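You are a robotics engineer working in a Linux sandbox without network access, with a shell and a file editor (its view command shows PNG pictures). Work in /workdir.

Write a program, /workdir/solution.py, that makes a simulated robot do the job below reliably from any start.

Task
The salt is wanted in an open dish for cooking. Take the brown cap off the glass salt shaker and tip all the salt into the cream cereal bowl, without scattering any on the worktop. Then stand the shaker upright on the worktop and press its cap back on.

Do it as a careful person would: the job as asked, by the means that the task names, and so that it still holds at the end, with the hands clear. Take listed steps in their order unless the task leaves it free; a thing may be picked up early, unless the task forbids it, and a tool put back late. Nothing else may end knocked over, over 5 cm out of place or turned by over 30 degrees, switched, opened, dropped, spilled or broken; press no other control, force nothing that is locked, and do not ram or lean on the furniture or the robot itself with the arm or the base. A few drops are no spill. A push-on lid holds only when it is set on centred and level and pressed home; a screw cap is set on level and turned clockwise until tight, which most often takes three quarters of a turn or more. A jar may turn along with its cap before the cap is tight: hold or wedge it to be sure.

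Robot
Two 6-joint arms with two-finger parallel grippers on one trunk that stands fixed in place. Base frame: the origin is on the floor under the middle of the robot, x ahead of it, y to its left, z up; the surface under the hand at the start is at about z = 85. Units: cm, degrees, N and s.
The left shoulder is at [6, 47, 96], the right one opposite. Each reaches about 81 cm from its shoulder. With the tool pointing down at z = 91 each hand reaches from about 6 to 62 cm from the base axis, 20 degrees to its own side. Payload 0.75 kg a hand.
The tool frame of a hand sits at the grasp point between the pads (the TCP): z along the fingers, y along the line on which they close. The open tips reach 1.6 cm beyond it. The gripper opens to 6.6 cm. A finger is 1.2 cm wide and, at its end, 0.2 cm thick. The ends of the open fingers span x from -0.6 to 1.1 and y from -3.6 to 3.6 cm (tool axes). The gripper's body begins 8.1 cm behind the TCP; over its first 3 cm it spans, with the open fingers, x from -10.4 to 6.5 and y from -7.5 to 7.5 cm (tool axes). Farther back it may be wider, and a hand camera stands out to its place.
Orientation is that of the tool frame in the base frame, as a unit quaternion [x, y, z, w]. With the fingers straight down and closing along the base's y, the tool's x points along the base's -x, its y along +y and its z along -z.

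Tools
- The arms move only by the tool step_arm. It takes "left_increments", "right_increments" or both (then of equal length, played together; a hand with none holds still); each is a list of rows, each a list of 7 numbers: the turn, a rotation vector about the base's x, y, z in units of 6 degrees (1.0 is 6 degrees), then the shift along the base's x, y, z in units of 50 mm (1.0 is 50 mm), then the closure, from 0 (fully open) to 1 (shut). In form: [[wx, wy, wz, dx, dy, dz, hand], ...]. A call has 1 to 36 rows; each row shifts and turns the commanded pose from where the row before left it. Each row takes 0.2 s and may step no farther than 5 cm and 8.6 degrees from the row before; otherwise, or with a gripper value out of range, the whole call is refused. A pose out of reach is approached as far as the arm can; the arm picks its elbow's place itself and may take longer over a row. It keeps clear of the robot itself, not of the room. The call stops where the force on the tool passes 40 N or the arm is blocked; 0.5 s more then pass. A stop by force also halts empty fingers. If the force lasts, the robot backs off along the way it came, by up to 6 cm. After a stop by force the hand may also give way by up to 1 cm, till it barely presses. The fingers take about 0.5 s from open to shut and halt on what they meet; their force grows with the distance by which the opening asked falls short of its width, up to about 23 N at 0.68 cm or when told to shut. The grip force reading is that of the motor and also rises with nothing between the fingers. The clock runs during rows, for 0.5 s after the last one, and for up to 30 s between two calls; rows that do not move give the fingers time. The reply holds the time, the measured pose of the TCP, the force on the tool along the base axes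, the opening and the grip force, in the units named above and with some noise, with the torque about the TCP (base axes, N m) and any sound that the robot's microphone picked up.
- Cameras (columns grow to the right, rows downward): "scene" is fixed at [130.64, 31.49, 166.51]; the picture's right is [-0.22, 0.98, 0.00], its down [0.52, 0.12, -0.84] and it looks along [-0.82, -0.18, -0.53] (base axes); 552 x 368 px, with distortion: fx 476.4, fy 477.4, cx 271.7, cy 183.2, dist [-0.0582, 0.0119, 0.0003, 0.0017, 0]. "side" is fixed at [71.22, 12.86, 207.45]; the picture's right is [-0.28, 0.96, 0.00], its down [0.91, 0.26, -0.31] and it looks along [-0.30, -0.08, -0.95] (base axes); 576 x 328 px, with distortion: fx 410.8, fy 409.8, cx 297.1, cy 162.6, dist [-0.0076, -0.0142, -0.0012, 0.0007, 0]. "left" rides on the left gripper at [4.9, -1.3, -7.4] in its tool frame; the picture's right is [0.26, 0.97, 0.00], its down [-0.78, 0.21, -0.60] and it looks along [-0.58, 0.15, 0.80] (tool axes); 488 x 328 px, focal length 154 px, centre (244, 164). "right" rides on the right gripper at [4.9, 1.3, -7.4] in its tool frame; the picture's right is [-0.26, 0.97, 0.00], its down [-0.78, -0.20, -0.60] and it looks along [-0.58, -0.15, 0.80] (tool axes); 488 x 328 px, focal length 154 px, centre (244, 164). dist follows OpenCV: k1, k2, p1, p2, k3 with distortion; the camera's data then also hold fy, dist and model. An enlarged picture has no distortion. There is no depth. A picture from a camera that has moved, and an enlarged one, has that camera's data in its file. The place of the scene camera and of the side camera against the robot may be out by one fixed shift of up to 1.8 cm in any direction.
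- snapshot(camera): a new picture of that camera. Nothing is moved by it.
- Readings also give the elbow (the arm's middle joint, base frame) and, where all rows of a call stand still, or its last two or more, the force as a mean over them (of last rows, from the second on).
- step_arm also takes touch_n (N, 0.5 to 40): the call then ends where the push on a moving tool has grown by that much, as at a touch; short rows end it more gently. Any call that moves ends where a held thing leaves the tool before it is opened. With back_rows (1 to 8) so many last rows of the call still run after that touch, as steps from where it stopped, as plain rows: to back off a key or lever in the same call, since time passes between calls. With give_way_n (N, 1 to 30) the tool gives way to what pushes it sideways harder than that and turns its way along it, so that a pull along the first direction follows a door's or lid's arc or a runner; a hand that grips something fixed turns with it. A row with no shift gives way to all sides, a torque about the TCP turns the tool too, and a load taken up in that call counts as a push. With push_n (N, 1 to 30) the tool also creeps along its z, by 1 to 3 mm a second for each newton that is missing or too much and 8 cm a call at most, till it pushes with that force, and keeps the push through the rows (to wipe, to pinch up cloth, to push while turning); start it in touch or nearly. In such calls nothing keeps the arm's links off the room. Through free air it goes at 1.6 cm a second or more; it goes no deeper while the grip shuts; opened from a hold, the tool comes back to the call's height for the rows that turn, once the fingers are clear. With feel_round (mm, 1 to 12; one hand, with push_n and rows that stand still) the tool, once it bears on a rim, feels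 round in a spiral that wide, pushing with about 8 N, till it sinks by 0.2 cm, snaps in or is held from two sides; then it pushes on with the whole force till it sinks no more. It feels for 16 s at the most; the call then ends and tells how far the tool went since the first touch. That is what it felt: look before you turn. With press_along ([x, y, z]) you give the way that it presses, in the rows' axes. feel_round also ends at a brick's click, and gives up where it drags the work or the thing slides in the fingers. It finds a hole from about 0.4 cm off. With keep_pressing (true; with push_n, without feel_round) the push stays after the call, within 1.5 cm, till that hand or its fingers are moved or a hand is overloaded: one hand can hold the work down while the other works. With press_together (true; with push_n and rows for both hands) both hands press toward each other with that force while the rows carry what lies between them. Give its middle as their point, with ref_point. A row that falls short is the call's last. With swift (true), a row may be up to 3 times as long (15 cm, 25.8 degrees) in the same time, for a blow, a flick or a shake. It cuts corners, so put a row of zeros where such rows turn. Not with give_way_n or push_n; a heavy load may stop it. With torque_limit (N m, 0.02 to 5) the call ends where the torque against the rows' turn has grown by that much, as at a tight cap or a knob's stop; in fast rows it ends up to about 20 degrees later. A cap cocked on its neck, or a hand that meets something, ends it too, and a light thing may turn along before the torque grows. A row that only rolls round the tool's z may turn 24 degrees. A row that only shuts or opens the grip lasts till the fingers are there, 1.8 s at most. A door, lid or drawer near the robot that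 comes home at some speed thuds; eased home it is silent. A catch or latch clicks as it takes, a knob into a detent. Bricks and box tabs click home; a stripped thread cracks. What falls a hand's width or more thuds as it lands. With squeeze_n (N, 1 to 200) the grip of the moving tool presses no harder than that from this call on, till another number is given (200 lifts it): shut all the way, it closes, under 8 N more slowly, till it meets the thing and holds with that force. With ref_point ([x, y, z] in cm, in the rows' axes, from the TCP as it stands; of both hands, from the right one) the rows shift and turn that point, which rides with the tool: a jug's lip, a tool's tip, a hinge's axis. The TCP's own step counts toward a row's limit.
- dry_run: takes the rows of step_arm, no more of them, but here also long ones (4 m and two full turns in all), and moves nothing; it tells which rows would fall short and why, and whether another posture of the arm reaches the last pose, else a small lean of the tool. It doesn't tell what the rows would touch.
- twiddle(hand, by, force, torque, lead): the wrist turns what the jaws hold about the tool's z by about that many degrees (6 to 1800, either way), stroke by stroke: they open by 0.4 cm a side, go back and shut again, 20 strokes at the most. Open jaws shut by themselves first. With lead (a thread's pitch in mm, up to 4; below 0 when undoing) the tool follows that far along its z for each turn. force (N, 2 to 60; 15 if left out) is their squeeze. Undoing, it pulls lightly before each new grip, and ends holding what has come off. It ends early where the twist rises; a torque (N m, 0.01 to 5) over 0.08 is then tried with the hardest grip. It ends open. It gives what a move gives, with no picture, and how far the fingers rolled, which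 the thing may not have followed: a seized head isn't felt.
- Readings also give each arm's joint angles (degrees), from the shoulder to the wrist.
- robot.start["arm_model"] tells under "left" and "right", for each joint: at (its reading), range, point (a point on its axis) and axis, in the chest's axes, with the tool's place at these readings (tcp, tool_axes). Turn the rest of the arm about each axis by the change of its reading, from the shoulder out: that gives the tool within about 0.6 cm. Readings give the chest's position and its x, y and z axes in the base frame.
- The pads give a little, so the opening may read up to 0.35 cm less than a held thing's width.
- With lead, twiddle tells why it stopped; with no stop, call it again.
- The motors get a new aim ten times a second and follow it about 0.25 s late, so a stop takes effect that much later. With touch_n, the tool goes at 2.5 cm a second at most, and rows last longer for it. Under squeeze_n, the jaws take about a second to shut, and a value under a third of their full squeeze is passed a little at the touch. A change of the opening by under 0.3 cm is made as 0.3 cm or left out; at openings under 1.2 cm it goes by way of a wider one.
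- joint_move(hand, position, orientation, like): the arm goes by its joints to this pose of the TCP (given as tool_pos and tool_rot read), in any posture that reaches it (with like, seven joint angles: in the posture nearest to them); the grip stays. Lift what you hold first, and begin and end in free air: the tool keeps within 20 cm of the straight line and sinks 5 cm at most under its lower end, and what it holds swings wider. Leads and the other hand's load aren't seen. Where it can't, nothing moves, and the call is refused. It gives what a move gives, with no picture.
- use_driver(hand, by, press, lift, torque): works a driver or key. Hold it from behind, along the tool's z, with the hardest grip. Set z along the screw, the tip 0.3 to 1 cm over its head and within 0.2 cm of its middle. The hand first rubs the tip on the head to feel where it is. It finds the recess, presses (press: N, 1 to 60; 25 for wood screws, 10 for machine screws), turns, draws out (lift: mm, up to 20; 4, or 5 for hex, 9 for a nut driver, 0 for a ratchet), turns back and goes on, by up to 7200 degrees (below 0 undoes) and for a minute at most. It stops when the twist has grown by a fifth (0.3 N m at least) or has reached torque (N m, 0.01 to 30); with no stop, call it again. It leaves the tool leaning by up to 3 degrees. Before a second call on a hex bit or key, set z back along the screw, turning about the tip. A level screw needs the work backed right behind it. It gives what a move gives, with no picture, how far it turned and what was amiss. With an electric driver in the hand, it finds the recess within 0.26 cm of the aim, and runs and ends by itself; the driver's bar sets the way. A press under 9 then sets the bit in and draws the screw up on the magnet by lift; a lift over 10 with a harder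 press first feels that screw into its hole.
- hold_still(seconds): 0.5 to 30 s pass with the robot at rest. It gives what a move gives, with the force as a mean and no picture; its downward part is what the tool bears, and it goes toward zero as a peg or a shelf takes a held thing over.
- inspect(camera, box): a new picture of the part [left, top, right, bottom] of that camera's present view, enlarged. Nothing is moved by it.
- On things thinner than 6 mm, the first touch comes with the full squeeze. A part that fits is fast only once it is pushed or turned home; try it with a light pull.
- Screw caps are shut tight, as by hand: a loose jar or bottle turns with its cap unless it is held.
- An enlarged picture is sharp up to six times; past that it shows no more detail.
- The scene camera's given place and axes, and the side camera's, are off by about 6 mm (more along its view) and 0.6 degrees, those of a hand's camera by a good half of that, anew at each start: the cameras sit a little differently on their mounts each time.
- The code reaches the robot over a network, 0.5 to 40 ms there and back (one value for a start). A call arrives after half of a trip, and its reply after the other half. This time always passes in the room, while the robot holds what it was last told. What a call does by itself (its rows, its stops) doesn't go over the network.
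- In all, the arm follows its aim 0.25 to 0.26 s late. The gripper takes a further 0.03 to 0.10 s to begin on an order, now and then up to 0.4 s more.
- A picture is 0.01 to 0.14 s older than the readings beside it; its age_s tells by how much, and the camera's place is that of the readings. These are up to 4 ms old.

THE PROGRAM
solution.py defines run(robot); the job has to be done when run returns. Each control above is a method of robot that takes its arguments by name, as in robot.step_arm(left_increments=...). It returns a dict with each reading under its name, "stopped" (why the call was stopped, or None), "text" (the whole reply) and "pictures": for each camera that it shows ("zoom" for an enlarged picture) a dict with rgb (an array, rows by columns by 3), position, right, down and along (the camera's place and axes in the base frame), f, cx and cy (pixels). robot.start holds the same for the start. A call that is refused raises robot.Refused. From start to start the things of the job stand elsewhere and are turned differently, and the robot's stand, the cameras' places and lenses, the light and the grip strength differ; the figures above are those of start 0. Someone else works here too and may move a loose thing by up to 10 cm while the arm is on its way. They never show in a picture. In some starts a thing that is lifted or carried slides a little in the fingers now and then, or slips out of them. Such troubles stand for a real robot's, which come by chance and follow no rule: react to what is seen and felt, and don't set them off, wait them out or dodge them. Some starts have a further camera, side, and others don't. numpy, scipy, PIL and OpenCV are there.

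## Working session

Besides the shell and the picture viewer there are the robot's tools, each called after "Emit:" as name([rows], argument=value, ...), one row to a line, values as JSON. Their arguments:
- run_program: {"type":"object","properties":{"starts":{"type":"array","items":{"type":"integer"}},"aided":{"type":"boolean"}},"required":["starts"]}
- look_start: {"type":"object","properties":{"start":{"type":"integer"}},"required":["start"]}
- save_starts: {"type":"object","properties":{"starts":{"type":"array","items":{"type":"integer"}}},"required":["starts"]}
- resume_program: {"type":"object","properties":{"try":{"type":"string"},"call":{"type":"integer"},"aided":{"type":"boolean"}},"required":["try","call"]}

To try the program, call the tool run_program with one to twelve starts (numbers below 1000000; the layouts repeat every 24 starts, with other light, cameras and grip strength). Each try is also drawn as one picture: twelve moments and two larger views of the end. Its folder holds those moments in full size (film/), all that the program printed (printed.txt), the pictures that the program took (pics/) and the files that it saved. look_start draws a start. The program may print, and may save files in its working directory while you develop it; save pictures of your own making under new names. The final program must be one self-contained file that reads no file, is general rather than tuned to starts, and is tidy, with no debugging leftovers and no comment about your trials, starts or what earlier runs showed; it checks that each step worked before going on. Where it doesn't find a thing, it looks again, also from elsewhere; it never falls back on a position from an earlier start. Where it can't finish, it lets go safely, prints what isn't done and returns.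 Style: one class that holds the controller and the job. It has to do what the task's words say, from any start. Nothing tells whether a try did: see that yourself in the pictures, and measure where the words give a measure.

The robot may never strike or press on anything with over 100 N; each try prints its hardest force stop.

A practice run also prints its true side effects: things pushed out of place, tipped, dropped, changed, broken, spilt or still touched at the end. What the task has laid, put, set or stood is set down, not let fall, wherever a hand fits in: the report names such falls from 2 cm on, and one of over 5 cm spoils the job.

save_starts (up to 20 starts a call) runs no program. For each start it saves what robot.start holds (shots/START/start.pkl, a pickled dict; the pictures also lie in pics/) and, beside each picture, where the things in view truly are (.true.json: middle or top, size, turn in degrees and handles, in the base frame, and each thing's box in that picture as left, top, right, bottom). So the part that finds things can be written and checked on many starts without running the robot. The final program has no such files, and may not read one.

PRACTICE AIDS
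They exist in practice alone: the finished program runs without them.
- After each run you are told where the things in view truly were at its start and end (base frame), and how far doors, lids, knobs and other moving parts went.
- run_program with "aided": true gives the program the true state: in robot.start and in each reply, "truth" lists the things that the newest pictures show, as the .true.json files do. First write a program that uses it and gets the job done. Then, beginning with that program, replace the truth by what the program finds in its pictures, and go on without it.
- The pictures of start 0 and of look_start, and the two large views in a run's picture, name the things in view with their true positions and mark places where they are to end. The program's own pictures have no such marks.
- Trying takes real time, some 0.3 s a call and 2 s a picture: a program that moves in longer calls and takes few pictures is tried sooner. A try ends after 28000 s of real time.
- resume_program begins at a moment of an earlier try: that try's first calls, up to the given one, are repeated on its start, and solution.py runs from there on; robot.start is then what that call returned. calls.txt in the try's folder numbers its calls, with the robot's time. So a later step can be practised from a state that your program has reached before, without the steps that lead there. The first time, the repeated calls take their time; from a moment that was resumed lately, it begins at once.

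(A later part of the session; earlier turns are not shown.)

```bash
cd /workdir/dev && ls && sed -n 1,420p main.py
```

```text
am17.py
e1.py
e2.py
e3.py
e4.py
e5.py
e6.py
e7.py
e8.py
e9.py
exh.py
fits.py
fr.py
fr2.py
fr3.py
lay.pkl
lay.py
lib.py
lib2.py
m_scene_0.png
m_scene_1.png
m_side_0.png
m_side_1.png
main.py
mk.sh
mkd.sh
mke.sh
mont.py
o_0_left.png
o_0_right.png
o_10_right.png
o_11_left.png
o_11_right.png
o_12_right.png
o_13_left.png
o_13_right.png
o_14_right.png
o_15_left.png
o_15_right.png
o_15_side.png
o_16_right.png
o_17_right.png
o_18_right.png
o_19_left.png
o_19_right.png
o_1_right.png
o_1_side.png
o_20_left.png
o_20_right.png
o_22_right.png
o_23_right.png
o_24_left.png
o_24_right.png
o_24_side.png
o_25_right.png
o_26_right.png
o_27_right.png
o_28_left.png
o_28_right.png
o_29_left.png
o_2_right.png
o_30_left.png
o_30_right.png
o_31_left.png
o_31_right.png
o_32_left.png
o_32_right.png
o_33_left.png
o_33_right.png
o_35_left.png
o_35_right.png
o_35_side.png
o_36_right.png
o_37_right.png
o_38_right.png
o_39_left.png
o_39_right.png
o_39_side.png
o_3_right.png
o_4_right.png
o_5_left.png
o_5_right.png
o_6_left.png
o_6_right.png
o_7_left.png
o_8_right.png
o_9_left.png
o_9_right.png
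pio.py
plan0.py
prof.py
scan.py
short.sh
survey.py
t.png
t1.py
t2.py
t3.py
t4.py
t5.py
t6.py
t7.py
t8.py
t9.py
tile.py
vis.py
wrap.py
"""Uncap the salt shaker, empty it into the cereal bowl, stand it up and press the cap back on.

The right hand holds the shaker by its neck and pours; the left hand works the cap. Things are
found by their outlines, and every grip and fit is guided by the camera of the hand that makes it.
Lengths are in cm, angles in degrees.
"""
import cv2
import numpy as np
from scipy.interpolate import PchipInterpolator
from scipy.ndimage import gaussian_filter, gaussian_filter1d
from scipy.spatial.transform import Rotation

UP = np.array([0.0, 0.0, 1.0])
TOP = 85.0
CAP_R, CAP_H, CAP_MID = 1.85, 3.6, 11.0
MOUTH_R, MOUTH_INNER_R, MOUTH_H = 1.58, 1.39, 10.4
BOWL_R, BOWL_H = 7.4, 6.8
GLASS_R = PchipInterpolator([0.3, 1, 1.5, 2, 3, 4, 5, 6, 7, 8, 8.5, 9.2, MOUTH_H],
                            [2.68, 2.79, 2.82, 2.81, 2.68, 2.49, 2.19, 1.88, 1.65, 1.5, 1.5, 1.53, MOUTH_R])

# Grips on the standing shaker: height over the worktop, pitch of the tool, opening beforehand.
NECK_GRIP = (7.1, 15.0, 6.6)
CAP_GRIP = (11.8, 25.0, 5.5)
FULL_OPENING = 6.6
PARKED = {'left': np.array([28, 44, TOP + 32]), 'right': np.array([25, -26, TOP + 33])}
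# Pouring: roll and pitch of the tool; the mouth's place ahead of, left of and above the bowl's foot.
POUR_ENTRY = [(0, 15, -4, -2, 20), (35, 15, -4, -2, 19), (65, 15, -4, -2, 17)]
POUR = [(85, 15, 0, -2.5, 14.3), (130, 15, 0, -2.2, 13.7), (150, 13, 0, -1.2, 14.3), (180, 6, 0, 0, 16.5)]
POUR_EXIT = [(130, 15, 0, -1, 16), (70, 15, 0, 0, 18), (0, 15, 0, 0, 20.5)]
# Base, shoulder and elbow: how they follow from a posture, what they do to it, and their play.
BIG_JOINTS = np.array([[1, 0, 0, 0, 0, 0], [0, 1, 0, 0, 0, 0], [0, -1, 1, 0, 0, 0]]).T
JOINT_EFFECT = np.array([[1, 0, 0, 0, 0, 0], [0, 1, 1, 0, 0, 0], [0, 0, 1, 0, 0, 0]])
PLAY = np.array([0.15, 1.0, 0.36])
# Balls (x, y, z, radius) in the tool frame that enclose a hand.
HULL = np.array([[0.3, side * y, z, r] for side in (1, -1)
                 for y, z, r in ((3.4, 0.5, 1), (4, -3, 1.7), (4.5, -6, 2.5), (5.3, -9.7, 2.8))]
                + [[0, 0, -9.7, 3], [4.2, 0, -8.5, 2.6], [-5, 0, -10.5, 3], [-9.5, 0, -10.5, 3.2],
                   [0, 0, -14, 3.8], [0, 0, -19, 3.8]])


# Geometry

def length(v):
    return np.linalg.norm(v, axis=-1)


def unit(v):
    return v / np.linalg.norm(v, axis=-1, keepdims=True)


def turn_matrix(vector):
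    return Rotation.from_rotvec(vector, degrees=True).as_matrix()


def turn_vector(matrix):
    return Rotation.from_matrix(matrix).as_rotvec(degrees=True)


def angle(a, b):
    return np.degrees(np.arctan2(length(np.cross(a, b)), a @ b))


def align(a, b):
    """The shortest turn that takes direction a to direction b."""
    normal = np.cross(a, b)
    return turn_matrix(normal / max(length(normal), 1e-9) * angle(a, b))


def euler(a, b, c):
    angles = np.stack(np.broadcast_arrays(a, b, c), -1)
    return Rotation.from_euler('ZYZ', angles.reshape(-1, 3), degrees=True).as_matrix().reshape(angles.shape + (3,))


def attitude(yaw, pitch, roll=0.0):
    """Tool axes for fingers that point along yaw and by pitch below level."""
    return euler(yaw, np.add(pitch, 90.0), roll)


def heading(yaw):
    return attitude(yaw, 0.0)[..., 2]


def on_top(place, height):
    """The point at this height over the worktop, straight above or below place."""
    return np.asarray(place) * [1, 1, 0] + (TOP + height) * UP


def level_grid(low, high, height, step):
    x, y = np.meshgrid(np.arange(low[0], high[0], step), np.arange(low[1], high[1], step), indexing='ij')
    return np.stack([x, y, np.full_like(x, TOP + height)], -1)


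def bowl_clearance(centres, radii, bowl):
    """The least gap between a set of balls and the bowl."""
    beside = np.maximum(length((centres - bowl)[..., :2]) - BOWL_R, 0)
    above = np.maximum(centres[..., 2] - TOP - BOWL_H, 0)
    return (np.hypot(beside, above) - radii).min(-1)


def hand_clearance(place, axes, bowl):
    return bowl_clearance(place[..., None, :] + HULL[:, :3] @ np.swapaxes(axes, -1, -2), HULL[:, 3], bowl)


# Outlines. Each takes the eye in the thing's frame (z along its axis, x toward the eye) and gives
# rows of (point, tangent, point inside), and which of these rows border on the brown cap.

def flank(height, radius, eye):
    cosine = (radius + np.gradient(radius, height) * (eye[2] - height)) / eye[0]
    sine = np.sqrt(np.clip(1 - cosine ** 2, 0, 1))
    sides = [np.c_[radius * cosine, side * radius * sine, height] for side in (1, -1)]
    return np.vstack([np.stack([x, np.gradient(x, axis=0), x * UP], 1)[np.abs(cosine) < 0.95] for x in sides])


def arc(height, radius, middle, half, count):
    a = middle + np.linspace(-half, half, count)
    points = np.c_[radius * np.cos(a), radius * np.sin(a), np.full(count, height)]
    return np.stack([points, np.cross(UP, points), 0 * points], 1)


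def glass_flank(eye, origin, low, high):
    height = np.arange(low, high, 0.25)
    return flank(height - origin, GLASS_R(height), eye)


def cap_shape(eye):
    height = np.linspace(-1, 1, 16) * (CAP_H / 2 - 0.25)
    near = np.arccos(min(CAP_R / eye[0], 1))
    parts = [flank(height, np.full(16, CAP_R), eye)]
    for end in (CAP_H / 2, -CAP_H / 2):
        faces_eye = (eye[2] - end) * end > 0
        parts.append(arc(end, CAP_R, np.pi, np.pi - near - 0.25, 16) if faces_eye
                     else arc(end, CAP_R, 0, near - 0.25, 16))
    rows = np.vstack(parts)
    return rows, np.ones(len(rows), bool)


def capped_shape(eye):
    """The closed shaker, about the middle of its cap."""
    cap, _ = cap_shape(eye)
    rows = np.vstack([cap, glass_flank(eye, CAP_MID, 1, 8.9)])
    return rows, np.arange(len(rows)) < len(cap)


def open_shape(eye):
    """The open shaker, about the middle of its mouth."""
    rims = [arc(0, r, 0, 3.07, 44) for r in (MOUTH_R, MOUTH_INNER_R)] if eye[2] > 0 else [arc(0, MOUTH_R, 0, 1.2, 24)]
    rows = np.vstack(rims + [glass_flank(eye, MOUTH_H, 1, MOUTH_H - 0.2)])
    return rows, np.zeros(len(rows), bool)


def rim_shape(eye):
    """The bowl's rim, about its middle."""
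    return arc(0, BOWL_R, 0, 3.1, 80), np.zeros(80, bool)


# Pictures

def project(picture, points):
    offset = points - picture['position']
    depth = np.maximum(offset @ picture['along'], 0.3)
    x, y = offset @ picture['right'] / depth, offset @ picture['down'] / depth
    if 'dist' in picture:
        k1, k2, p1, p2, _ = picture['dist']
        s = np.minimum(x * x + y * y, 1.5)
        k = 1 + k1 * s + k2 * s * s
        x, y = x * k + 2 * p1 * x * y + p2 * (s + 2 * x * x), y * k + p1 * (s + 2 * y * y) + 2 * p2 * x * y
    return np.stack([picture['cx'] + picture['f'] * x, picture['cy'] + picture.get('fy', picture['f']) * y], -1)


def pixels_per_cm(picture, point):
    return picture['f'] / max((point - picture['position']) @ picture['along'], 3.0)


def inside(picture, pixels, margin=2):
    size = np.array(picture['rgb'].shape[1::-1])
    return np.all((pixels >= margin) & (pixels < size - margin), -1)


def sample(image, pixels):
    table = pixels.astype(np.float32).reshape(-1, pixels.shape[-2], 2)
    values = cv2.remap(image, table, None, cv2.INTER_LINEAR, borderMode=cv2.BORDER_REPLICATE)
    return values.reshape(pixels.shape[:-1] + image.shape[2:])


def tones(picture, blur):
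    """Redness, yellowness and brightness of each pixel, on a log scale."""
    red, green, blue = cv2.split(np.log(cv2.GaussianBlur(picture['rgb'], (0, 0), blur).astype(np.float32) + 4))
    return np.dstack([red - green, green - blue, green])


def brownish(tone):
    red, yellow = tone[..., 0], tone[..., 1]
    return (np.clip((red + yellow - 0.1) / 0.25, 0, 1) * np.clip(red / 0.15, 0, 1)
            * np.exp(-0.5 * ((red - yellow - 0.03) / 0.15) ** 2))


def creamy(tone):
    return np.exp(-0.5 * (((tone[..., 0] - 0.07) / 0.2) ** 2 + ((tone[..., 1] - 0.22) / 0.3) ** 2))


def cap_likeness(picture, centre):
    """How much each pixel resembles the brownest colour round the supposed middle of the cap."""
    tone = tones(picture, 1.0)
    x, y = np.meshgrid(*[np.linspace(-1.3, 1.3, 11)] * 2)
    patch = sample(tone, project(picture, centre + np.outer(x, picture['right']) + np.outer(y, picture['down'])))
    own = np.median(patch[np.argsort(-brownish(patch))[:70]], 0)
    hue = own[:2] / max(length(own[:2]), 1e-6)
    off = tone - own
    spread = (off[..., :2] @ hue / 0.16) ** 2 + (off[..., :2] @ [hue[1], -hue[0]] / 0.08) ** 2 + (off[..., 2] / 0.8) ** 2
    return (np.exp(-0.5 * spread) * min(1.0, 2 * brownish(own))).astype(np.float32)


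def view_frame(picture, centre, axis):
    side = unit(np.cross(axis, picture['position'] - centre + 1e-6))
    return np.column_stack([np.cross(side, axis), side, axis])


def outline(picture, shape, centre, axis):
    """A shape's outline points, their pixels, the outward normals there, and which are the cap's."""
    frame = view_frame(picture, centre, axis)
    rows, on_cap = shape((picture['position'] - centre) @ frame)
    points, tangents, inner = np.moveaxis(rows @ frame.T, 1, 0)
    pixels = project(picture, centre + points)
    normals = unit((project(picture, centre + points + 0.01 * tangents) - pixels)[:, ::-1] * [1, -1] + 1e-12)
    normals[np.sum(normals * (pixels - project(picture, centre + inner)), 1) < 0] *= -1
    return centre + points, pixels, normals, on_cap


def scan(picture, shape, colour, grid):
    """The places of a level grid where the upright shape best matches the picture, best first."""
    scale = pixels_per_cm(picture, grid.mean((0, 1)))
    blur = max(0.9, 0.2 * scale)
    red, green, blue = cv2.split(np.log(picture['rgb'].astype(np.float32) + 20))
    layers = np.dstack([(red + green + blue) / 3, 2 * (red - green), 2 * (green - blue)])
    du, dv = (blur * gaussian_filter(layers, (blur, blur, 0), order=order) for order in ((0, 1, 0), (1, 0, 0)))
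    tensor = np.dstack([(du * du).sum(2), 2 * (du * dv).sum(2), (dv * dv).sum(2)])
    score = 0.3 + 0.7 * colour(sample(tones(picture, 1.6 * blur), project(picture, grid)))
    for i in range(0, grid.shape[0], 20):
        for j in range(0, grid.shape[1], 20):
            tile = grid[i:i + 20, j:j + 20]
            middle = tile.mean((0, 1))
            points, _, normals, _ = outline(picture, shape, middle, UP)
            pixels, (u, v) = project(picture, tile[:, :, None] + (points - middle)[::2]), normals[::2].T
            local = sample(tensor, pixels)
            across = np.abs((local * np.c_[u * u, u * v, v * v]).sum(-1))
            edge = np.maximum(np.sqrt(across) - 1.5 * np.sqrt(np.abs(local[..., 0] + local[..., 2] - across)), 0)
            score[i:i + 20, j:j + 20] *= (edge / (edge + 0.018) * inside(picture, pixels)).mean(-1)
    found = []
    for _ in range(3):
        best = np.unravel_index(score.argmax(), score.shape)
        found.append((score[best], grid[best]))
        score[length(grid - grid[best]) < 4] = 0
    return found


def edge_profiles(picture, likeness, shape, centre, axis, reach):
    """Edge strength across the outline at each of its points, and how each moves with the pose."""
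    points, pixels, normals, on_cap = outline(picture, shape, centre, axis)
    shown = inside(picture, pixels, 3)
    points, pixels, normals, on_cap = points[shown], pixels[shown], normals[shown], on_cap[shown]
    if len(points) < 12:
        return None
    scale = pixels_per_cm(picture, centre)
    half = int(reach * scale) + 8
    strips = (pixels[:, None, None] + np.arange(-half, half + 1)[:, None] * normals[:, None, None]
              + np.linspace(-3, 3, 5)[:, None, None] * (normals[:, ::-1] * [1, -1])[:, None, None])
    light = np.log(sample(picture['rgb'], strips).astype(np.float32) + 20)
    across = length(gaussian_filter1d(light.mean(1), 1.0, axis=1, order=1))
    along = length(gaussian_filter1d(light[:, 3:].mean(1) - light[:, :2].mean(1), 1.5, axis=1)) / 4.5
    edge = np.maximum(across - along, 0)
    strength = edge / (edge + 0.03)
    if on_cap.any():
        k, n = max(2, int(0.06 * scale)), 2 * half + 1
        brown = np.pad(sample(likeness, strips).mean(1), ((0, 0), (4 * k, 4 * k)), 'edge')
        within, beyond = np.maximum(brown[:, 3 * k:3 * k + n], 0.8 * brown[:, k:k + n]), brown[:, 5 * k:5 * k + n]
        border = 2 * edge / (edge + 0.06) * np.sqrt(within) * (1 - 0.7 * beyond) + 0.3 * np.maximum(within - beyond, 0)
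        strength[on_cap] = border[on_cap]
    moves = list(np.eye(3)) + [np.radians(np.cross(e, points - centre)) for e in np.eye(3)]
    jacobian = np.stack([np.sum(normals * (project(picture, points + 0.01 * m) - pixels), 1) / 0.01 for m in moves], 1)
    return strength * inside(picture, strips[:, 2], 1), jacobian, on_cap


def fit(picture, shape, centre, axis, doubt):
    """Centre, axis and quality of the best pose near the given one; doubt is (across, deep, tilt)."""
    random = np.random.default_rng(0)
    likeness = cap_likeness(picture, centre)
    sight = unit(centre - picture['position'])
    deep = np.outer(sight, sight)
    basis = np.zeros((6, 5))
    basis[:3, :3] = doubt[0] * (np.eye(3) - deep) + doubt[1] * deep
    basis[3:, 3:] = doubt[2] * view_frame(picture, centre, axis)[:, :2]
    weights = np.linspace(2, 0.05, 60) ** 2
    weights /= weights.sum()
    state, covariance = np.zeros(5), np.eye(5)
    for stage in range(5):
        pose = centre + basis[:3] @ state, turn_matrix(basis[3:] @ state) @ axis
        spread = basis @ np.linalg.cholesky(covariance)
        reach = 3 * np.linalg.norm((np.eye(3) - deep) @ spread[:3], 2) + 0.3 * np.linalg.norm(spread[3:], 2) + 0.1
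        profiles = edge_profiles(picture, likeness, shape, *pose, min(reach, 4))
        if profiles is None:
            return centre, axis, 0.0
        strength, jacobian, on_cap = profiles
        half, rows = strength.shape[1] // 2, np.arange(len(strength))
        if stage == 4:
            met = strength[:, half - 1:half + 2].max(1) / np.where(on_cap, 2, 1)
            return *pose, met.mean()
        gain, origin = jacobian @ basis, state
        for _ in range(4):
            root = np.linalg.cholesky(covariance)
            soft = gaussian_filter1d(strength, max(0.6, np.median(length(gain @ root)) / 5), axis=1)
            soft *= strength.max(1).mean() / max(soft.max(1).mean(), 1e-6)
            trials = np.vstack([state, state + random.standard_normal((1500, 5)) @ root.T])
            share, index = np.modf(np.clip((trials - origin) @ gain.T + half, 0, 2 * half - 1e-3))
            index = index.astype(int)
            score = (soft[rows, index] * (1 - share) + soft[rows, index + 1] * share).sum(1) - 0.5 * (trials ** 2).sum(1)
            best = trials[np.argsort(-score)[:len(weights)]]
            state = weights @ best
            covariance = ((best - state).T * weights) @ (best - state) + 0.15 * covariance + 1e-7 * np.eye(5)
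        if stage < 2:
            covariance = 2 * covariance


class SaltJob:
    """Controls the two arms and does the job. A step that goes wrong raises RuntimeError."""

    def __init__(self, robot):
        self.robot = robot
        self.reading = robot.start
        self.fixed = [name for name in ('side', 'scene') if name in robot.start['pictures']]
        self.shoulder, self.links = {}, {}
        for hand, model in robot.start['arm_model'].items():
            joints = np.array([model['point'][i] for i in (1, 3, 5)] + [model['tcp']])
            self.shoulder[hand] = joints[0] + robot.start['chest position']
            self.links[hand] = length(np.diff(joints, axis=0))
        self.closure = {'left': 0.0, 'right': 0.0}
        self.lead = {'left': np.zeros(3), 'right': np.zeros(3)}
        self.sounds = []
        self.shaker = self.bowl = self.free_area = None
        self.offset = {'left': np.zeros(3), 'right': np.zeros(3)}  # what a camera sees less the common place
        self.held = {}  # centre and axis, in the tool frame, of what each hand holds
        self.stand = {}  # the tool pose in which each hand took hold
        self.yaw = {}

    # Readings and motion

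    def pose(self, hand):
        return np.array(self.reading[hand + '_tool_pos']), Rotation.from_quat(self.reading[hand + '_tool_rot']).as_matrix()

    def holds(self, hand):
        return self.closure[hand] == 1 and self.reading[hand + '_gripper_width'] > 2.3

    def note(self, reply):
        self.reading = reply
        self.sounds += [line for line in reply['text'].splitlines() if line.startswith('heard')]
        if reply['stopped']:
            raise RuntimeError(reply['stopped'])

    def heard(self, word):
        return any(word in sound for sound in self.sounds)

    def follow(self, hand, poses, pace=2.5):
        """Go from each pose to the next in a straight line, by pace cm or twice as many degrees a row.

        The three big joints stick, so the command leads each by its play in the way that it moves."""
        path = poses[:1]
        for (start, before), (end, after) in zip(poses, poses[1:]):
            turn = turn_vector(after @ before.T)
            count = max(1, int(np.ceil(max(length(end - start), length(turn) / 2) / pace)))
            path += [(start + (end - start) * s, turn_matrix(turn * s) @ before) for s in np.arange(1, count + 1) / count]
        postures = np.array([self.posture(hand, *pose) for pose in path])
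        steps = np.diff(postures @ BIG_JOINTS, axis=0)
        lead, aims = self.lead[hand], [self.pose_in(hand, postures[0])]
        for posture, step in zip(postures[1:], steps):
            lead = np.clip(lead + 8 * step, -PLAY, PLAY)
            aims.append(self.pose_in(hand, posture + (lead - self.lead[hand]) @ JOINT_EFFECT))
        rows = []
        for (start, before), (end, after) in zip(aims, aims[1:]):
            shift, turn = end - start, turn_vector(after @ before.T)
            count = max(1, int(np.ceil(max(length(shift) / 4.8, length(turn) / 8.4))))
            rows += [[*(turn / count / 6).tolist(), *(shift / count / 5).tolist(), self.closure[hand]]] * count
        for first in range(0, len(rows), 36):
            self.note(self.robot.step_arm(**{hand + '_increments': rows[first:first + 36]}))
        missed = (self.posture(hand, *self.pose(hand)) - postures[-1]) @ BIG_JOINTS
        self.lead[hand] = np.clip(lead + np.sign(steps[-1].round(3)) * np.abs(missed), -PLAY, PLAY)

    def shift(self, hand, by, pace=2.0):
        place, axes = self.pose(hand)
        self.follow(hand, [(place, axes), (place + by, axes)], pace)

    def go(self, hand, place, axes, pace=2.0, within=0.15):
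        """Go straight to a pose, and make up for the sag and friction of the joints."""
        for _ in range(3):
            self.follow(hand, [self.pose(hand), (place, axes)], pace)
            now, now_axes = self.pose(hand)
            if length(place - now) < within and length(turn_vector(axes @ now_axes.T)) < 6 * within:
                break

    def swing(self, hand, place, axes):
        """Go to a pose in free air by even joint motion, which keeps the wrist off its dead point."""
        start, end = self.posture(hand, *self.pose(hand)), self.posture(hand, place, axes)
        steps = np.linspace(0, 1, int(np.abs(end - start).max() / 3.5) + 2)
        self.follow(hand, [self.pose_in(hand, start + (end - start) * s) for s in steps], 4.0)
        self.go(hand, place, axes, within=0.8)

    def set_fingers(self, hand, opening):
        self.closure[hand] = 1 - opening / FULL_OPENING
        self.follow(hand, [self.pose(hand)] * 6)

    def park(self, hand):
        if length(self.pose(hand)[0] - PARKED[hand]) > 6:
            self.swing(hand, PARKED[hand], attitude(0, 90))

    def withdraw(self, hand):
        """Open the fingers and draw the hand back and up from the shaker."""
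        place, axes = self.pose(hand)
        self.set_fingers(hand, CAP_GRIP[2])
        back = -unit(axes[:, 2] * [1, 1, 0])
        rise = max(TOP + 21 - place[2], 0)
        self.follow(hand, [(place, axes), (place + 4 * back + 0.2 * rise * UP, axes), (place + 9 * back + rise * UP, axes)], 2.0)
```

```bash
cd /workdir/dev && sed -n 420,800p main.py
```

```text
    # Arm geometry

    def posture(self, hand, place, axes):
        """Azimuth, slopes of upper arm and forearm, and the wrist's roll, bend and roll for a pose."""
        upper, fore, tool = self.links[hand]
        wrist = place - tool * axes[..., 2] - self.shoulder[hand]
        reach = length(wrist)
        azimuth = np.degrees(np.arctan2(wrist[..., 1], wrist[..., 0]))
        slope = np.degrees(np.arcsin(wrist[..., 2] / reach))
        rise, fall = (np.degrees(np.arccos(np.clip((reach ** 2 + a * a - b * b) / (2 * reach * a), -1, 1)))
                      for a, b in ((upper, fore), (fore, upper)))
        local = np.swapaxes(attitude(azimuth, fall - slope), -1, -2) @ axes
        roll, bend, twist = np.degrees([np.arctan2(local[..., 1, 2], local[..., 0, 2]),
                                        np.arccos(np.clip(local[..., 2, 2], -1, 1)),
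                                        np.arctan2(local[..., 2, 1], -local[..., 2, 0])])
        return np.array([azimuth, slope + rise, slope - fall, roll, bend, twist])

    def pose_in(self, hand, posture):
        upper, fore = attitude(posture[0], -posture[1:3])
        axes = fore @ euler(*posture[3:])
        return self.shoulder[hand] + self.links[hand] @ [upper[:, 2], fore[:, 2], axes[:, 2]], axes

    def slack(self, hand, place, axes, side):
        """Room to the arm's limits, about in cm, with the wrist bent to one side (1 left, -1 right)."""
        _, _, _, roll, bend, twist = self.posture(hand, place, axes)
        reach = length(place - self.links[hand][2] * axes[..., 2] - self.shoulder[hand])
        sideways = side * np.degrees(np.arcsin(np.sin(np.radians(roll)) * np.sin(np.radians(bend))))
        return np.min([self.links[hand][:2].sum() - 2.5 - reach, reach - 18, (sideways - 6) / 3,
                       (118 - bend) / 3, (170 - np.abs(roll)) / 5, (170 - np.abs(twist)) / 5], 0)

    # Planning

    @staticmethod
    def look_pose(place, yaw):
        return on_top(place, 19) - 8 * heading(yaw), attitude(yaw, 40)

    def grip_room(self, hand, places, yaws, grip, side):
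        """Room for this grip and the way to it, for each place of the shaker (rows) and yaw (columns)."""
        height, pitch, _ = grip
        places = places[:, None]
        poses = [(on_top(places, height + up) - back * heading(yaws), attitude(yaws, pitch)) for back, up in ((0.3, 0), (4, 2))]
        poses.append(self.look_pose(places, yaws))
        return np.min([np.minimum(self.slack(hand, *pose, side), hand_clearance(*pose, self.bowl) - 0.5) for pose in poses], 0)

    def two_hand_room(self, places):
        """For each place: the room for both hands at once, and the yaws of the right and left one."""
        yaws = np.arange(-30.0, 75, 3)
        right = self.grip_room('right', places, yaws, NECK_GRIP, -1)
        left = self.grip_room('left', places, yaws - 110, CAP_GRIP, -1)
        apart = (yaws[:, None] - (yaws - 110) - 118) / 4
        room = np.minimum(np.minimum(right[:, :, None], left[:, None]), apart).reshape(len(places), -1)
        i, j = np.divmod(room.argmax(1), len(yaws))
        return room.max(1), yaws[i], yaws[j] - 110

    def better_place(self):
        """A place where both hands have more room at the shaker, or None if it stands well enough."""
        here = self.two_hand_room(self.shaker[None])[0][0]
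        places = level_grid(*self.free_area, CAP_MID, 2.0).reshape(-1, 3)
        places = places[length((places - self.bowl)[:, :2]) > BOWL_R + 7]
        room = self.two_hand_room(places)[0]
        best = np.argmax(np.minimum(room, 4) - 0.03 * length(places - self.shaker))
        return places[best] if here < min(1.8, room[best] - 1) else None

    def carry_plan(self, goal):
        """The hand to carry the shaker to goal, and its yaws at both ends."""
        plans = []
        for hand in self.shoulder:
            toward = self.shaker - self.shoulder[hand]
            yaws = np.degrees(np.arctan2(toward[1], toward[0])) + np.arange(-54.0, 55, 3)
            for side in (1, -1):
                room = np.minimum(self.grip_room(hand, np.array([self.shaker, goal]), yaws, NECK_GRIP, side), 6)
                room = np.minimum(room[0][:, None], room[1]) - 0.01 * np.abs(yaws[:, None] - yaws)
                i, j = np.unravel_index(room.argmax(), room.shape)
                plans.append((room[i, j], hand, yaws[i], yaws[j]))
        room, *plan = max(plans)
        if room < -1.5:
            raise RuntimeError('neither hand has room to take the shaker')
        return plan

    def pour_poses(self, rim, yaw, stages):
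        """Tool poses that put the held shaker through these stages over the bowl with this rim."""
        mouth, axis = self.held['right']
        level = align(axis, UP @ attitude(0, NECK_GRIP[1]))
        poses = []
        for roll, pitch, ahead, left, height in stages:
            axes = attitude(yaw, pitch, -roll) @ level
            aim = rim + ahead * heading(yaw) + left * heading(yaw + 90) + (height - BOWL_H) * UP
            poses.append((aim - axes @ mouth, axes))
        return poses

    def pour_yaw(self, rim):
        def merit(yaw):
            room = min(self.slack('right', *pose, -1) for pose in self.pour_poses(rim, yaw, POUR_ENTRY + POUR))
            return min(room, 4) - abs(yaw) / 25
        return max(np.arange(-45.0, 46, 5), key=merit)

    # Seeing

    def snapshot(self, camera):
        return self.robot.snapshot(camera=camera)['pictures'][camera]

    def close_up(self, camera, view, points, margin):
        """An enlarged picture of these points, which the camera's whole picture view shows."""
        size = np.array(view['rgb'].shape[1::-1])
        pixels = project(view, np.array(points))
        extent = np.ptp(pixels, axis=0) + 2 * margin * pixels_per_cm(view, np.mean(points, 0))
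        box = size * np.clip((extent / size).max(), 1 / 6, 1)
        corner = np.clip((pixels.min(0) + pixels.max(0) - box) / 2, 0, size - box)
        box = [int(round(edge)) for edge in (*corner, *(corner + box))]
        return self.robot.inspect(camera=camera, box=box)['pictures']['zoom']

    def measure(self, camera, shape, centre, axis, doubt, view=None, span=(2, -7)):
        """Centre and axis of a shape that is about here, from a close-up of that span of it, or None."""
        picture = self.close_up(camera, view or self.snapshot(camera), [centre + s * axis for s in span], 1.8 + doubt[0])
        centre, axis, quality = fit(picture, shape, centre, axis, doubt)
        return (centre, axis) if quality > 0.4 else None

    def find_shaker(self, camera, view, low, high):
        doubt = (0.3, 0.3, 1.5) if camera in self.fixed else (0.4, 1.5, 4)
        for score, place in scan(view, capped_shape, brownish, level_grid(low, high, CAP_MID, 0.3)):
            found = score > 0.25 and self.measure(camera, capped_shape, place, UP, doubt, view, (2, -10))
            if found:
                return found
        return None

    @staticmethod
    def find_bowl(view, low, high):
        score, rim = scan(view, rim_shape, creamy, level_grid(low, high, BOWL_H, 0.35))[0]
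        return rim if score > 0.5 else None

    def survey(self, cameras, with_shaker=True):
        """Look for the bowl and the closed shaker, note their places, and tell whether both were seen."""
        low, high = (24, -48), (80, 38)
        bowl = shaker = None
        for camera in cameras:
            view = self.snapshot(camera)
            rim = self.find_bowl(view, low, high)
            if rim is not None and bowl is not None:
                self.offset.setdefault(camera, rim - bowl)
            offset = self.offset.get(camera, np.zeros(3))
            if rim is not None and bowl is None:
                self.offset[camera] = offset
                self.bowl = bowl = on_top(rim - offset, BOWL_H)
            if with_shaker and shaker is None:
                found = self.find_shaker(camera, view, low, high)
                if found:
                    self.shaker = shaker = on_top(found[0] - offset, CAP_MID)
            if bowl is not None and (shaker is not None or not with_shaker) and set(cameras) <= set(self.offset):
                break
        return bowl is not None and (shaker is not None or not with_shaker)

    def find_things(self):
        """Find shaker and bowl with the fixed cameras, and failing that with the hands' own."""
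        self.shaker = self.bowl = None
        self.survey(self.fixed)
        for hand in self.shoulder:
            self.park(hand)
        if self.shaker is None or self.bowl is None:
            self.survey(self.fixed)
        for hand, y in (('left', 12), ('right', -18), ('left', 0), ('right', 0)):
            if self.shaker is None or self.bowl is None:
                self.swing(hand, np.array([32.0, y, TOP + 30]), attitude(-np.sign(self.shoulder[hand][1]) * 20, 80))
                self.survey([hand])
                self.park(hand)
        if self.shaker is None or self.bowl is None:
            raise RuntimeError('the shaker or the bowl is nowhere to be seen')
        if self.free_area is None:
            (x, y, _), (bowl_x, bowl_y, _) = self.shaker, self.bowl
            self.free_area = (min(x, bowl_x, 42), bowl_y + 4), (max(x, bowl_x, 56), max(y, bowl_y + 22) + 1)

    def held_pose(self, hand):
        place, axes = self.pose(hand)
        centre, axis = self.held[hand]
        return place + axes @ centre, axes @ axis

    def note_held(self, hand, centre, axis):
        place, axes = self.pose(hand)
        self.held[hand] = (centre - place) @ axes, axis @ axes

    def check_held(self, hand, shape, view=None):
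        """See how the thing lies in the fingers, since it may have slid."""
        if not self.holds(hand):
            raise RuntimeError(f'the {hand} hand has lost its hold')
        view = view or self.snapshot(hand)
        span = (2, -2) if shape is cap_shape else (1.5, -8)
        for doubt in ((0.3, 0.3, 4), (0.8, 0.6, 12)):
            found = self.measure(hand, shape, *self.held_pose(hand), doubt, view, span)
            if found:
                return self.note_held(hand, *found)
        raise RuntimeError(f'the {hand} camera does not show what the hand holds')

    # Taking and setting down

    def sight_shaker(self, hand, yaw):
        """Bring the hand up to the closed shaker; its cap and axis as this hand sees them."""
        expected = self.shaker + self.offset[hand]
        self.swing(hand, *self.look_pose(expected, yaw))
        found = self.find_shaker(hand, self.snapshot(hand), expected - 13, expected + 13)
        if not found:
            raise RuntimeError(f'the {hand} camera does not show the shaker')
        if not self.holds('right'):
            before = np.array([self.shaker, self.bowl])
            self.survey(self.fixed)
            if length(np.array([self.shaker, self.bowl]) - before).max() > 2.5 or length(found[0] - expected) > 7:
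                raise RuntimeError('the shaker or the bowl has been moved')
        self.offset[hand] = found[0] - self.shaker
        return found

    def take_hold(self, hand, yaw, grip):
        """Close in on the closed shaker under the hand camera's guidance, and grip it."""
        height, pitch, opening = grip
        cap, axis = self.sight_shaker(hand, yaw)
        self.set_fingers(hand, opening)
        for back, up in ((5.5, 3), (3, 0.5), (0.3, 0), (0.3, 0), (0.3, 0)):
            lean = align(UP, axis)
            place = cap + (height + up - CAP_MID) * axis - back * lean @ heading(yaw)
            if length(place - self.pose(hand)[0]) < 0.2:
                break
            self.go(hand, place, lean @ attitude(yaw, pitch), 1.5, 0.15 + 0.1 * up)
            found = self.measure(hand, capped_shape, cap, axis, (0.6, 0.7, 3) if back > 5 else (0.35, 0.4, 2))
            if not found:
                raise RuntimeError('the shaker is no longer where it was seen')
            cap, axis = found[0], unit(axis + found[1])
        self.set_fingers(hand, 0)
        if not self.holds(hand):
            raise RuntimeError(f'the {hand} hand has closed on nothing')
        self.note_held(hand, cap, axis)
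        self.stand[hand] = cap, axis

    def lower(self, hand, way, limit):
        """Go on along way in short steps till the hand is held up; tell whether it was."""
        gone = [self.pose(hand)[0] @ way]
        while gone[-1] - gone[0] < limit:
            self.shift(hand, 0.6 * way, 0.3)
            gone.append(self.pose(hand)[0] @ way)
            if len(gone) > 3 and gone[-1] - gone[-3] < 0.3:
                return True
        return False

    def set_down(self, hand, centre, axis, yaw):
        """Stand the held shaker up so that its measured point comes to centre, and loosen the grip."""
        point, own_axis = self.held[hand]
        axes = align(attitude(yaw, NECK_GRIP[1]) @ own_axis, axis) @ attitude(yaw, NECK_GRIP[1])
        place = centre - axes @ point
        self.go(hand, place + max(self.pose(hand)[0][2] - place[2], 3) * axis, axes, within=0.8)
        self.go(hand, place + 1.5 * axis, axes, 1.5, 0.3)
        if not self.lower(hand, -axis, 5):
            raise RuntimeError('the shaker has not met the worktop')
        self.shift(hand, 1.2 * axis)
        self.set_fingers(hand, 4.8)

    # The steps of the job

    def move_shaker(self, goal):
        hand, yaw, end_yaw = self.carry_plan(goal)
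        self.take_hold(hand, yaw, NECK_GRIP)
        cap, axis = self.stand[hand]
        along = np.linspace(0, 1, 12)
        path, yaws = self.shaker + np.outer(along, goal - self.shaker), yaw + along * (end_yaw - yaw)
        gap = min(hand_clearance(on_top(path, NECK_GRIP[0] + 2), attitude(yaws, NECK_GRIP[1]), self.bowl).min(),
                  bowl_clearance(on_top(path, 3), 2.8, self.bowl))
        place, axes = self.pose(hand)
        self.go(hand, place + (3.5 if gap > 1 else 10) * UP, axes, 1.5, 0.6)
        self.check_held(hand, capped_shape)
        self.set_down(hand, goal + self.offset[hand], turn_matrix((end_yaw - yaw) * UP) @ axis, end_yaw)
        self.withdraw(hand)
        self.park(hand)

    def hold_shaker(self):
        """Grip the shaker's neck at a place where the other hand can get at the cap."""
        self.find_things()
        goal = self.better_place()
        if goal is not None:
            self.move_shaker(goal)
            self.find_things()
        room, self.yaw['right'], self.yaw['left'] = (column[0] for column in self.two_hand_room(self.shaker[None]))
        if room < -1:
            raise RuntimeError('there is no room for both hands at the shaker')
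        self.take_hold('right', self.yaw['right'], NECK_GRIP)

    def take_cap_off(self):
        self.take_hold('left', self.yaw['left'], CAP_GRIP)
        cap, axis = self.stand['left']
        self.shift('left', 5.5 * axis, 0.5)
        view = self.snapshot('left')
        self.check_held('left', cap_shape, view)
        mouth = cap + (MOUTH_H - CAP_MID) * axis
        if not self.measure('left', open_shape, mouth, axis, (0.5, 0.6, 3), view, (0.5, -2.5)):
            raise RuntimeError('the mouth of the shaker has not come free')
        cap, axis = self.held['right']
        self.held['right'] = cap + (MOUTH_H - CAP_MID) * axis, axis
        place, axes = self.pose('left')
        self.go('left', place - max(10, self.bowl[1] + 30 - place[1]) * heading(self.yaw['left']), axes, within=0.8)

    def pour(self):
        hand = 'right'
        self.survey(self.fixed, with_shaker=False)
        place, axes = self.pose(hand)
        self.go(hand, place + 9.5 * UP, axes, 1.5, 0.8)
        self.check_held(hand, open_shape)
        rim = self.bowl + self.offset[hand]
        yaw = self.pour_yaw(rim)
        self.follow(hand, [self.pose(hand)] + self.pour_poses(rim, yaw, POUR_ENTRY), 2.5)
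        self.go(hand, *self.pour_poses(rim, yaw, POUR_ENTRY)[-1], within=0.5)
        view = self.snapshot(hand)
        rim, _, quality = fit(view, rim_shape, rim, UP, (1.5, 1.2, 3))
        if quality < 0.35:
            raise RuntimeError('the bowl is not under the hand')
        self.check_held(hand, open_shape, view)
        poses = self.pour_poses(rim, yaw, POUR)
        self.go(hand, *poses[0], within=0.4)
        self.follow(hand, [self.pose(hand)] + poses[1:], 1.7)
        self.note(self.robot.hold_still(seconds=2.5))
        self.snapshot(hand)
        self.follow(hand, [self.pose(hand)] + self.pour_poses(rim, yaw, POUR_EXIT), 3.5)

    def stand_shaker(self):
        self.check_held('right', open_shape)
        cap, axis = self.stand['right']
        self.set_down('right', cap + (MOUTH_H - CAP_MID) * axis, axis, self.yaw['right'])

    def press_cap_on(self):
        hand = 'left'
        cap, axis = self.stand[hand]
        mouth = cap + (MOUTH_H - CAP_MID) * axis
        usual = align(UP, axis) @ attitude(self.yaw[hand], CAP_GRIP[1])
        self.check_held(hand, cap_shape)
        for gap in (3, 1.6, 0.9, 0.9, 0.9, 0.9):
            centre, own_axis = self.held[hand]
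            axes = align(usual @ own_axis, axis) @ usual
            self.go(hand, mouth + (gap + CAP_H / 2) * axis - axes @ centre, axes, 1.5, 0.06 * gap + 0.03)
            view = self.snapshot(hand)
            if gap > 1:
                self.check_held(hand, cap_shape, view)
            found = self.measure(hand, open_shape, mouth, axis, (0.8, 0.8, 2) if gap > 2 else (0.25, 0.3, 1.5), view, (0.5, -2.5))
            if not found:
                raise RuntimeError('the left camera does not show the mouth of the shaker')
            mouth = found[0]
            centre, own_axis = self.held_pose(hand)
            if gap < 1 and length(np.cross(centre - CAP_H / 2 * own_axis - mouth, axis)) < 0.1:
                break
        self.sounds.clear()
        start, pushed = self.pose(hand)[0], 0.0
        while not self.heard('snap') and pushed - (start - self.pose(hand)[0]) @ axis < 4.5:
            self.shift(hand, -0.6 * axis, 0.3)
            pushed += 0.6
        self.shift(hand, 0.6 * (pushed - (start - self.pose(hand)[0]) @ axis) * axis, 0.6)
        if not self.heard('snap'):
            raise RuntimeError('the cap has not snapped home')

    def leave(self):
        for hand in ('left', 'right'):
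            self.withdraw(hand)
        for hand in ('left', 'right'):
            self.park(hand)

    def run(self):
        self.hold_shaker()
        self.take_cap_off()
        self.pour()
        self.stand_shaker()
        self.press_cap_on()
        self.leave()


def run(robot):
    SaltJob(robot).run()
```

```bash
cd /workdir/dev && cat e9.py; echo -----; cat exh.py; echo -----; cat wrap.py; echo ----; cat mkd.sh mke.sh short.sh
```

```text
def wrist_pose(self, hand, point, goal, axes):
    place, now = self.pose(hand); tool = self.links[hand][2]
    wrist = place - tool * now[:, 2]
    way = unit(np.cross(UP, wrist - self.shoulder[hand]))
    lever = axes @ (point + tool * UP)
    for _ in range(3):
        wrist = wrist + way * (length(goal - wrist) - length(lever)) / (way @ unit(goal - wrist))
    axes = align(lever, goal - wrist) @ axes
    return wrist + tool * axes[:, 2], axes
def run(robot):
    j = _mk(robot, dict(left=1, right=1 - 4.8 / 6.6)); h = 'left'
    try:
        j.withdraw('right')
        j.note_held(h, j.pose(h)[0] + [-0.25, -0.15, -0.45], UP)
        a0 = j.pose(h)[1]; f = unit(a0[:, 2] * [1, 1, 0])
        mouth, axis = np.array([42.5, 1.88, 95.66]), unit(np.array([-0.01, 0, 1]))
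        j.go(h, j.pose(h)[0] + 1.5 * UP, a0)
        def aim(tilt, e, hh, err):
            c, own = j.held[h]
            axes = turn_matrix(tilt * v) @ align(a0 @ own, axis) @ a0
            return c - CAP_H / 2 * own, mouth + (e + err[0]) * u + err[1] * v + (hh + err[2]) * axis, axes
        def pose(*a):
            point, goal, axes = aim(*a); return goal - axes @ point, axes
        def miss(*a):
            point, goal, _ = aim(*a); p, ax = j.pose(h); return (p + ax @ point - goal) @ np.c_[u, v, UP]
        for n, err in enumerate(ERRS):
            u = turn_matrix((90 if n % 2 else -90) * UP) @ f; v = np.cross(UP, u)
            j.check_held(h, cap_shape)
            j.go(h, *pose(TILT, .3, 1.5, (0, 0, 0)), within=0.3)
            view = j.snapshot(h); j.check_held(h, cap_shape, view)
            mouth = j.measure(h, open_shape, mouth, axis, (0.5, 0.5, 1.5), view, (0.5, -2.5))[0]
            _p('TRIAL', err); tr(j)
            j.go(h, *pose(TILT, .3, 0.8, err), within=0.3)
            for w in WAY:
                j.follow(h, [j.pose(h), wrist_pose(j, h, *aim(*w, err))], 1.0 if w[0] < TILT else 0.5)
                _p('   WAY', w, 'miss', miss(*w, err)); s, l = tr(j)
            _p('RESULT', err, l - s, _true())
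            mouth = mouth - 0.6 * u
            j.go(h, j.pose(h)[0] + 2.5 * UP, j.pose(h)[1], 0.6, 0.4)
    except Exception: _p(_tb.format_exc())
    _pk.dump(_G['fits'], open('fits.pkl', 'wb'))
TILT = 24
WAY = [(24, .6, 0.35), (24, .6, 0.35), (24, -0.4, 0.25), (12, -0.55, -0.25), (2, -0.6, -0.7)]
ERRS = [(0, 0, 0), (0, 0, 0), (0, .3, 0), (0, -.3, 0), (.25, 0, 0), (-.25, 0, 0), (0, 0, .15), (0, 0, -.15), (-.2, .3, -.1), (.2, -.3, .1), (0, .5, 0), (0, -.5, 0)]
-----

# ---- experiment harness ----
def _mk(robot, closure):
    _G['log'] = open('log.txt', 'w'); R = _R(robot)
    st = dict(robot.start); st.update(AM); st['pictures'] = {'side': 0, 'scene': 0}; R.start = st
    j = _G['job'] = SaltJob(R); j.closure.update(closure); return j
def tr(j, cam='left'):
    T = j.robot.snapshot(camera=cam)['truth']
    s = [t for t in T if t['name'] == 'salt shaker']; l = [t for t in T if t['name'] == 'lid' and abs(max(t['size']) - 3.7) < .15 and min(t['size']) > 3]
    p, a = j.pose('left'); _G.setdefault('a0', a)
    _p('      TRUE', _true(), 'turn', turn_vector(a @ _G['a0'].T).round(1), 'T', j.reading['left_ft_torque'])
    return (np.array(s[0]['centre']) if s else None), (np.array(l[0]['centre']) if l else None)
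-----


# ---- development wrapper ----
import sys as _sys, traceback as _tb, pickle as _pk
np.set_printoptions(precision=2, suppress=True, linewidth=220, legacy='1.25')
_G = dict(job=None, n=0, truth=None, fits=[], depth=0, moves=[])
def _p(*a):
    j = _G['job']; print('%6.1f' % (j.reading['time_s'] if j else 0), ' ' * _G['depth'], *a, file=_G['log'], flush=True)
def _true():
    T = _G['truth'] or []
    return ' '.join('%s%s/%d' % (t['name'][:4], t['centre'], t['tilt']) for t in T if t['name'] in ('salt shaker', 'cereal bowl') or (t['name'] == 'lid' and abs(max(t['size']) - 3.7) < .15 and min(t['size']) > 3))
class _R:
    def __init__(s, r): s.r = r; s.start = r.start; s.Refused = r.Refused
    def __getattr__(s, n):
        def f(**k):
            r = getattr(s.r, n)(**k); _G['n'] += 1
            if r.get('truth'): _G['truth'] = r['truth']
            if n in ('step_arm', 'hold_still'):
                h = 'left' if 'left_increments' in k else 'right'
                _G['moves'].append((k, {a: b for a, b in r.items() if a not in ('pictures', 'truth')}))
                extra = [l for l in r['text'].split('\n') if l.startswith(('heard', 'stop')) or 'short' in l or 'reach' in l]
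                _p('  #%d %s %s n=%d' % (_G['n'], n[:4], h[0], len(k.get(h + '_increments', []))), np.array(r[h + '_tool_pos']), 'q', np.round(np.delete(r[h + '_joint angles'], 2)), 'F', np.round(r[h + '_ft_force']), 'w', r[h + '_gripper_width'], *extra)
            return r
        return f
_fit, _scan = fit, scan
def fit(picture, shape, centre, axis, doubt):
    c, a, q = _fit(picture, shape, centre, axis, doubt); i = len(_G['fits'])
    _p('  #%d FIT%d' % (_G['n'], i), shape.__name__, c, np.degrees(a[:2]).round(1), 'd', c - centre, 'q %.2f' % q, '|', _true())
    _G['fits'].append(dict(pic=picture, shape=shape.__name__, centre=centre, axis=axis, doubt=doubt, out=(c, a, q), truth=_G['truth'], t=_G['job'].reading['time_s']))
    return c, a, q
def scan(picture, shape, colour, grid, *a, **k):
    r = _scan(picture, shape, colour, grid, *a, **k); _p('  #%d SCAN' % _G['n'], shape.__name__, *['%.2f %s' % (x[0], x[1][:2].round(1)) for x in r], '|', _true()); return r
def _trace(name):
    f = getattr(SaltJob, name)
    def g(self, *a, **k):
        _p('>', name, *[x for x in a if not isinstance(x, dict) and not callable(x) and np.size(x) < 5]); _G['depth'] += 1
        try:
            r = f(self, *a, **k)
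            if r is not None: _p('=', name, r)
            return r
        except Exception as e:
            _p('!', name, repr(e)); raise
        finally: _G['depth'] -= 1
    setattr(SaltJob, name, g)
for _n in TRACED:
    if hasattr(SaltJob, _n): _trace(_n)
def run(robot):
    _G['log'] = open('log.txt', 'w'); job = _G['job'] = SaltJob(_R(robot))
    try: job.run()
    except Exception: _p(_tb.format_exc()); print('EXC', _tb.format_exc().strip().split('\n')[-1])
    _G['moves'].insert(0, ({}, {a: b for a, b in robot.start.items() if a not in ('pictures', 'truth')}))
    _pk.dump(_G['fits'], open('fits.pkl', 'wb')); _pk.dump(_G['moves'], open('moves.pkl', 'wb'))
----
#!/bin/bash
cd /workdir; (cat dev/main.py; echo "TRACED='park withdraw better_place carry_plan pour_yaw find_things sight_shaker take_hold lower set_down move_shaker hold_shaker take_cap_off pour stand_shaker press_cap_on leave'.split()"; [ -n "$1" ] && cat dev/$1.py; cat dev/wrap.py) > solution.py
#!/bin/bash
cd /workdir; dev/mkd.sh; (cat dev/am17.py dev/exh.py dev/$1.py) >> solution.py
#!/bin/bash
sed -E 's/cere\[[^]]*\]\/[0-9]+ //; s/ turn .*//; s/ q \[[^]]*\]//; s/  +/ /g' $1
```

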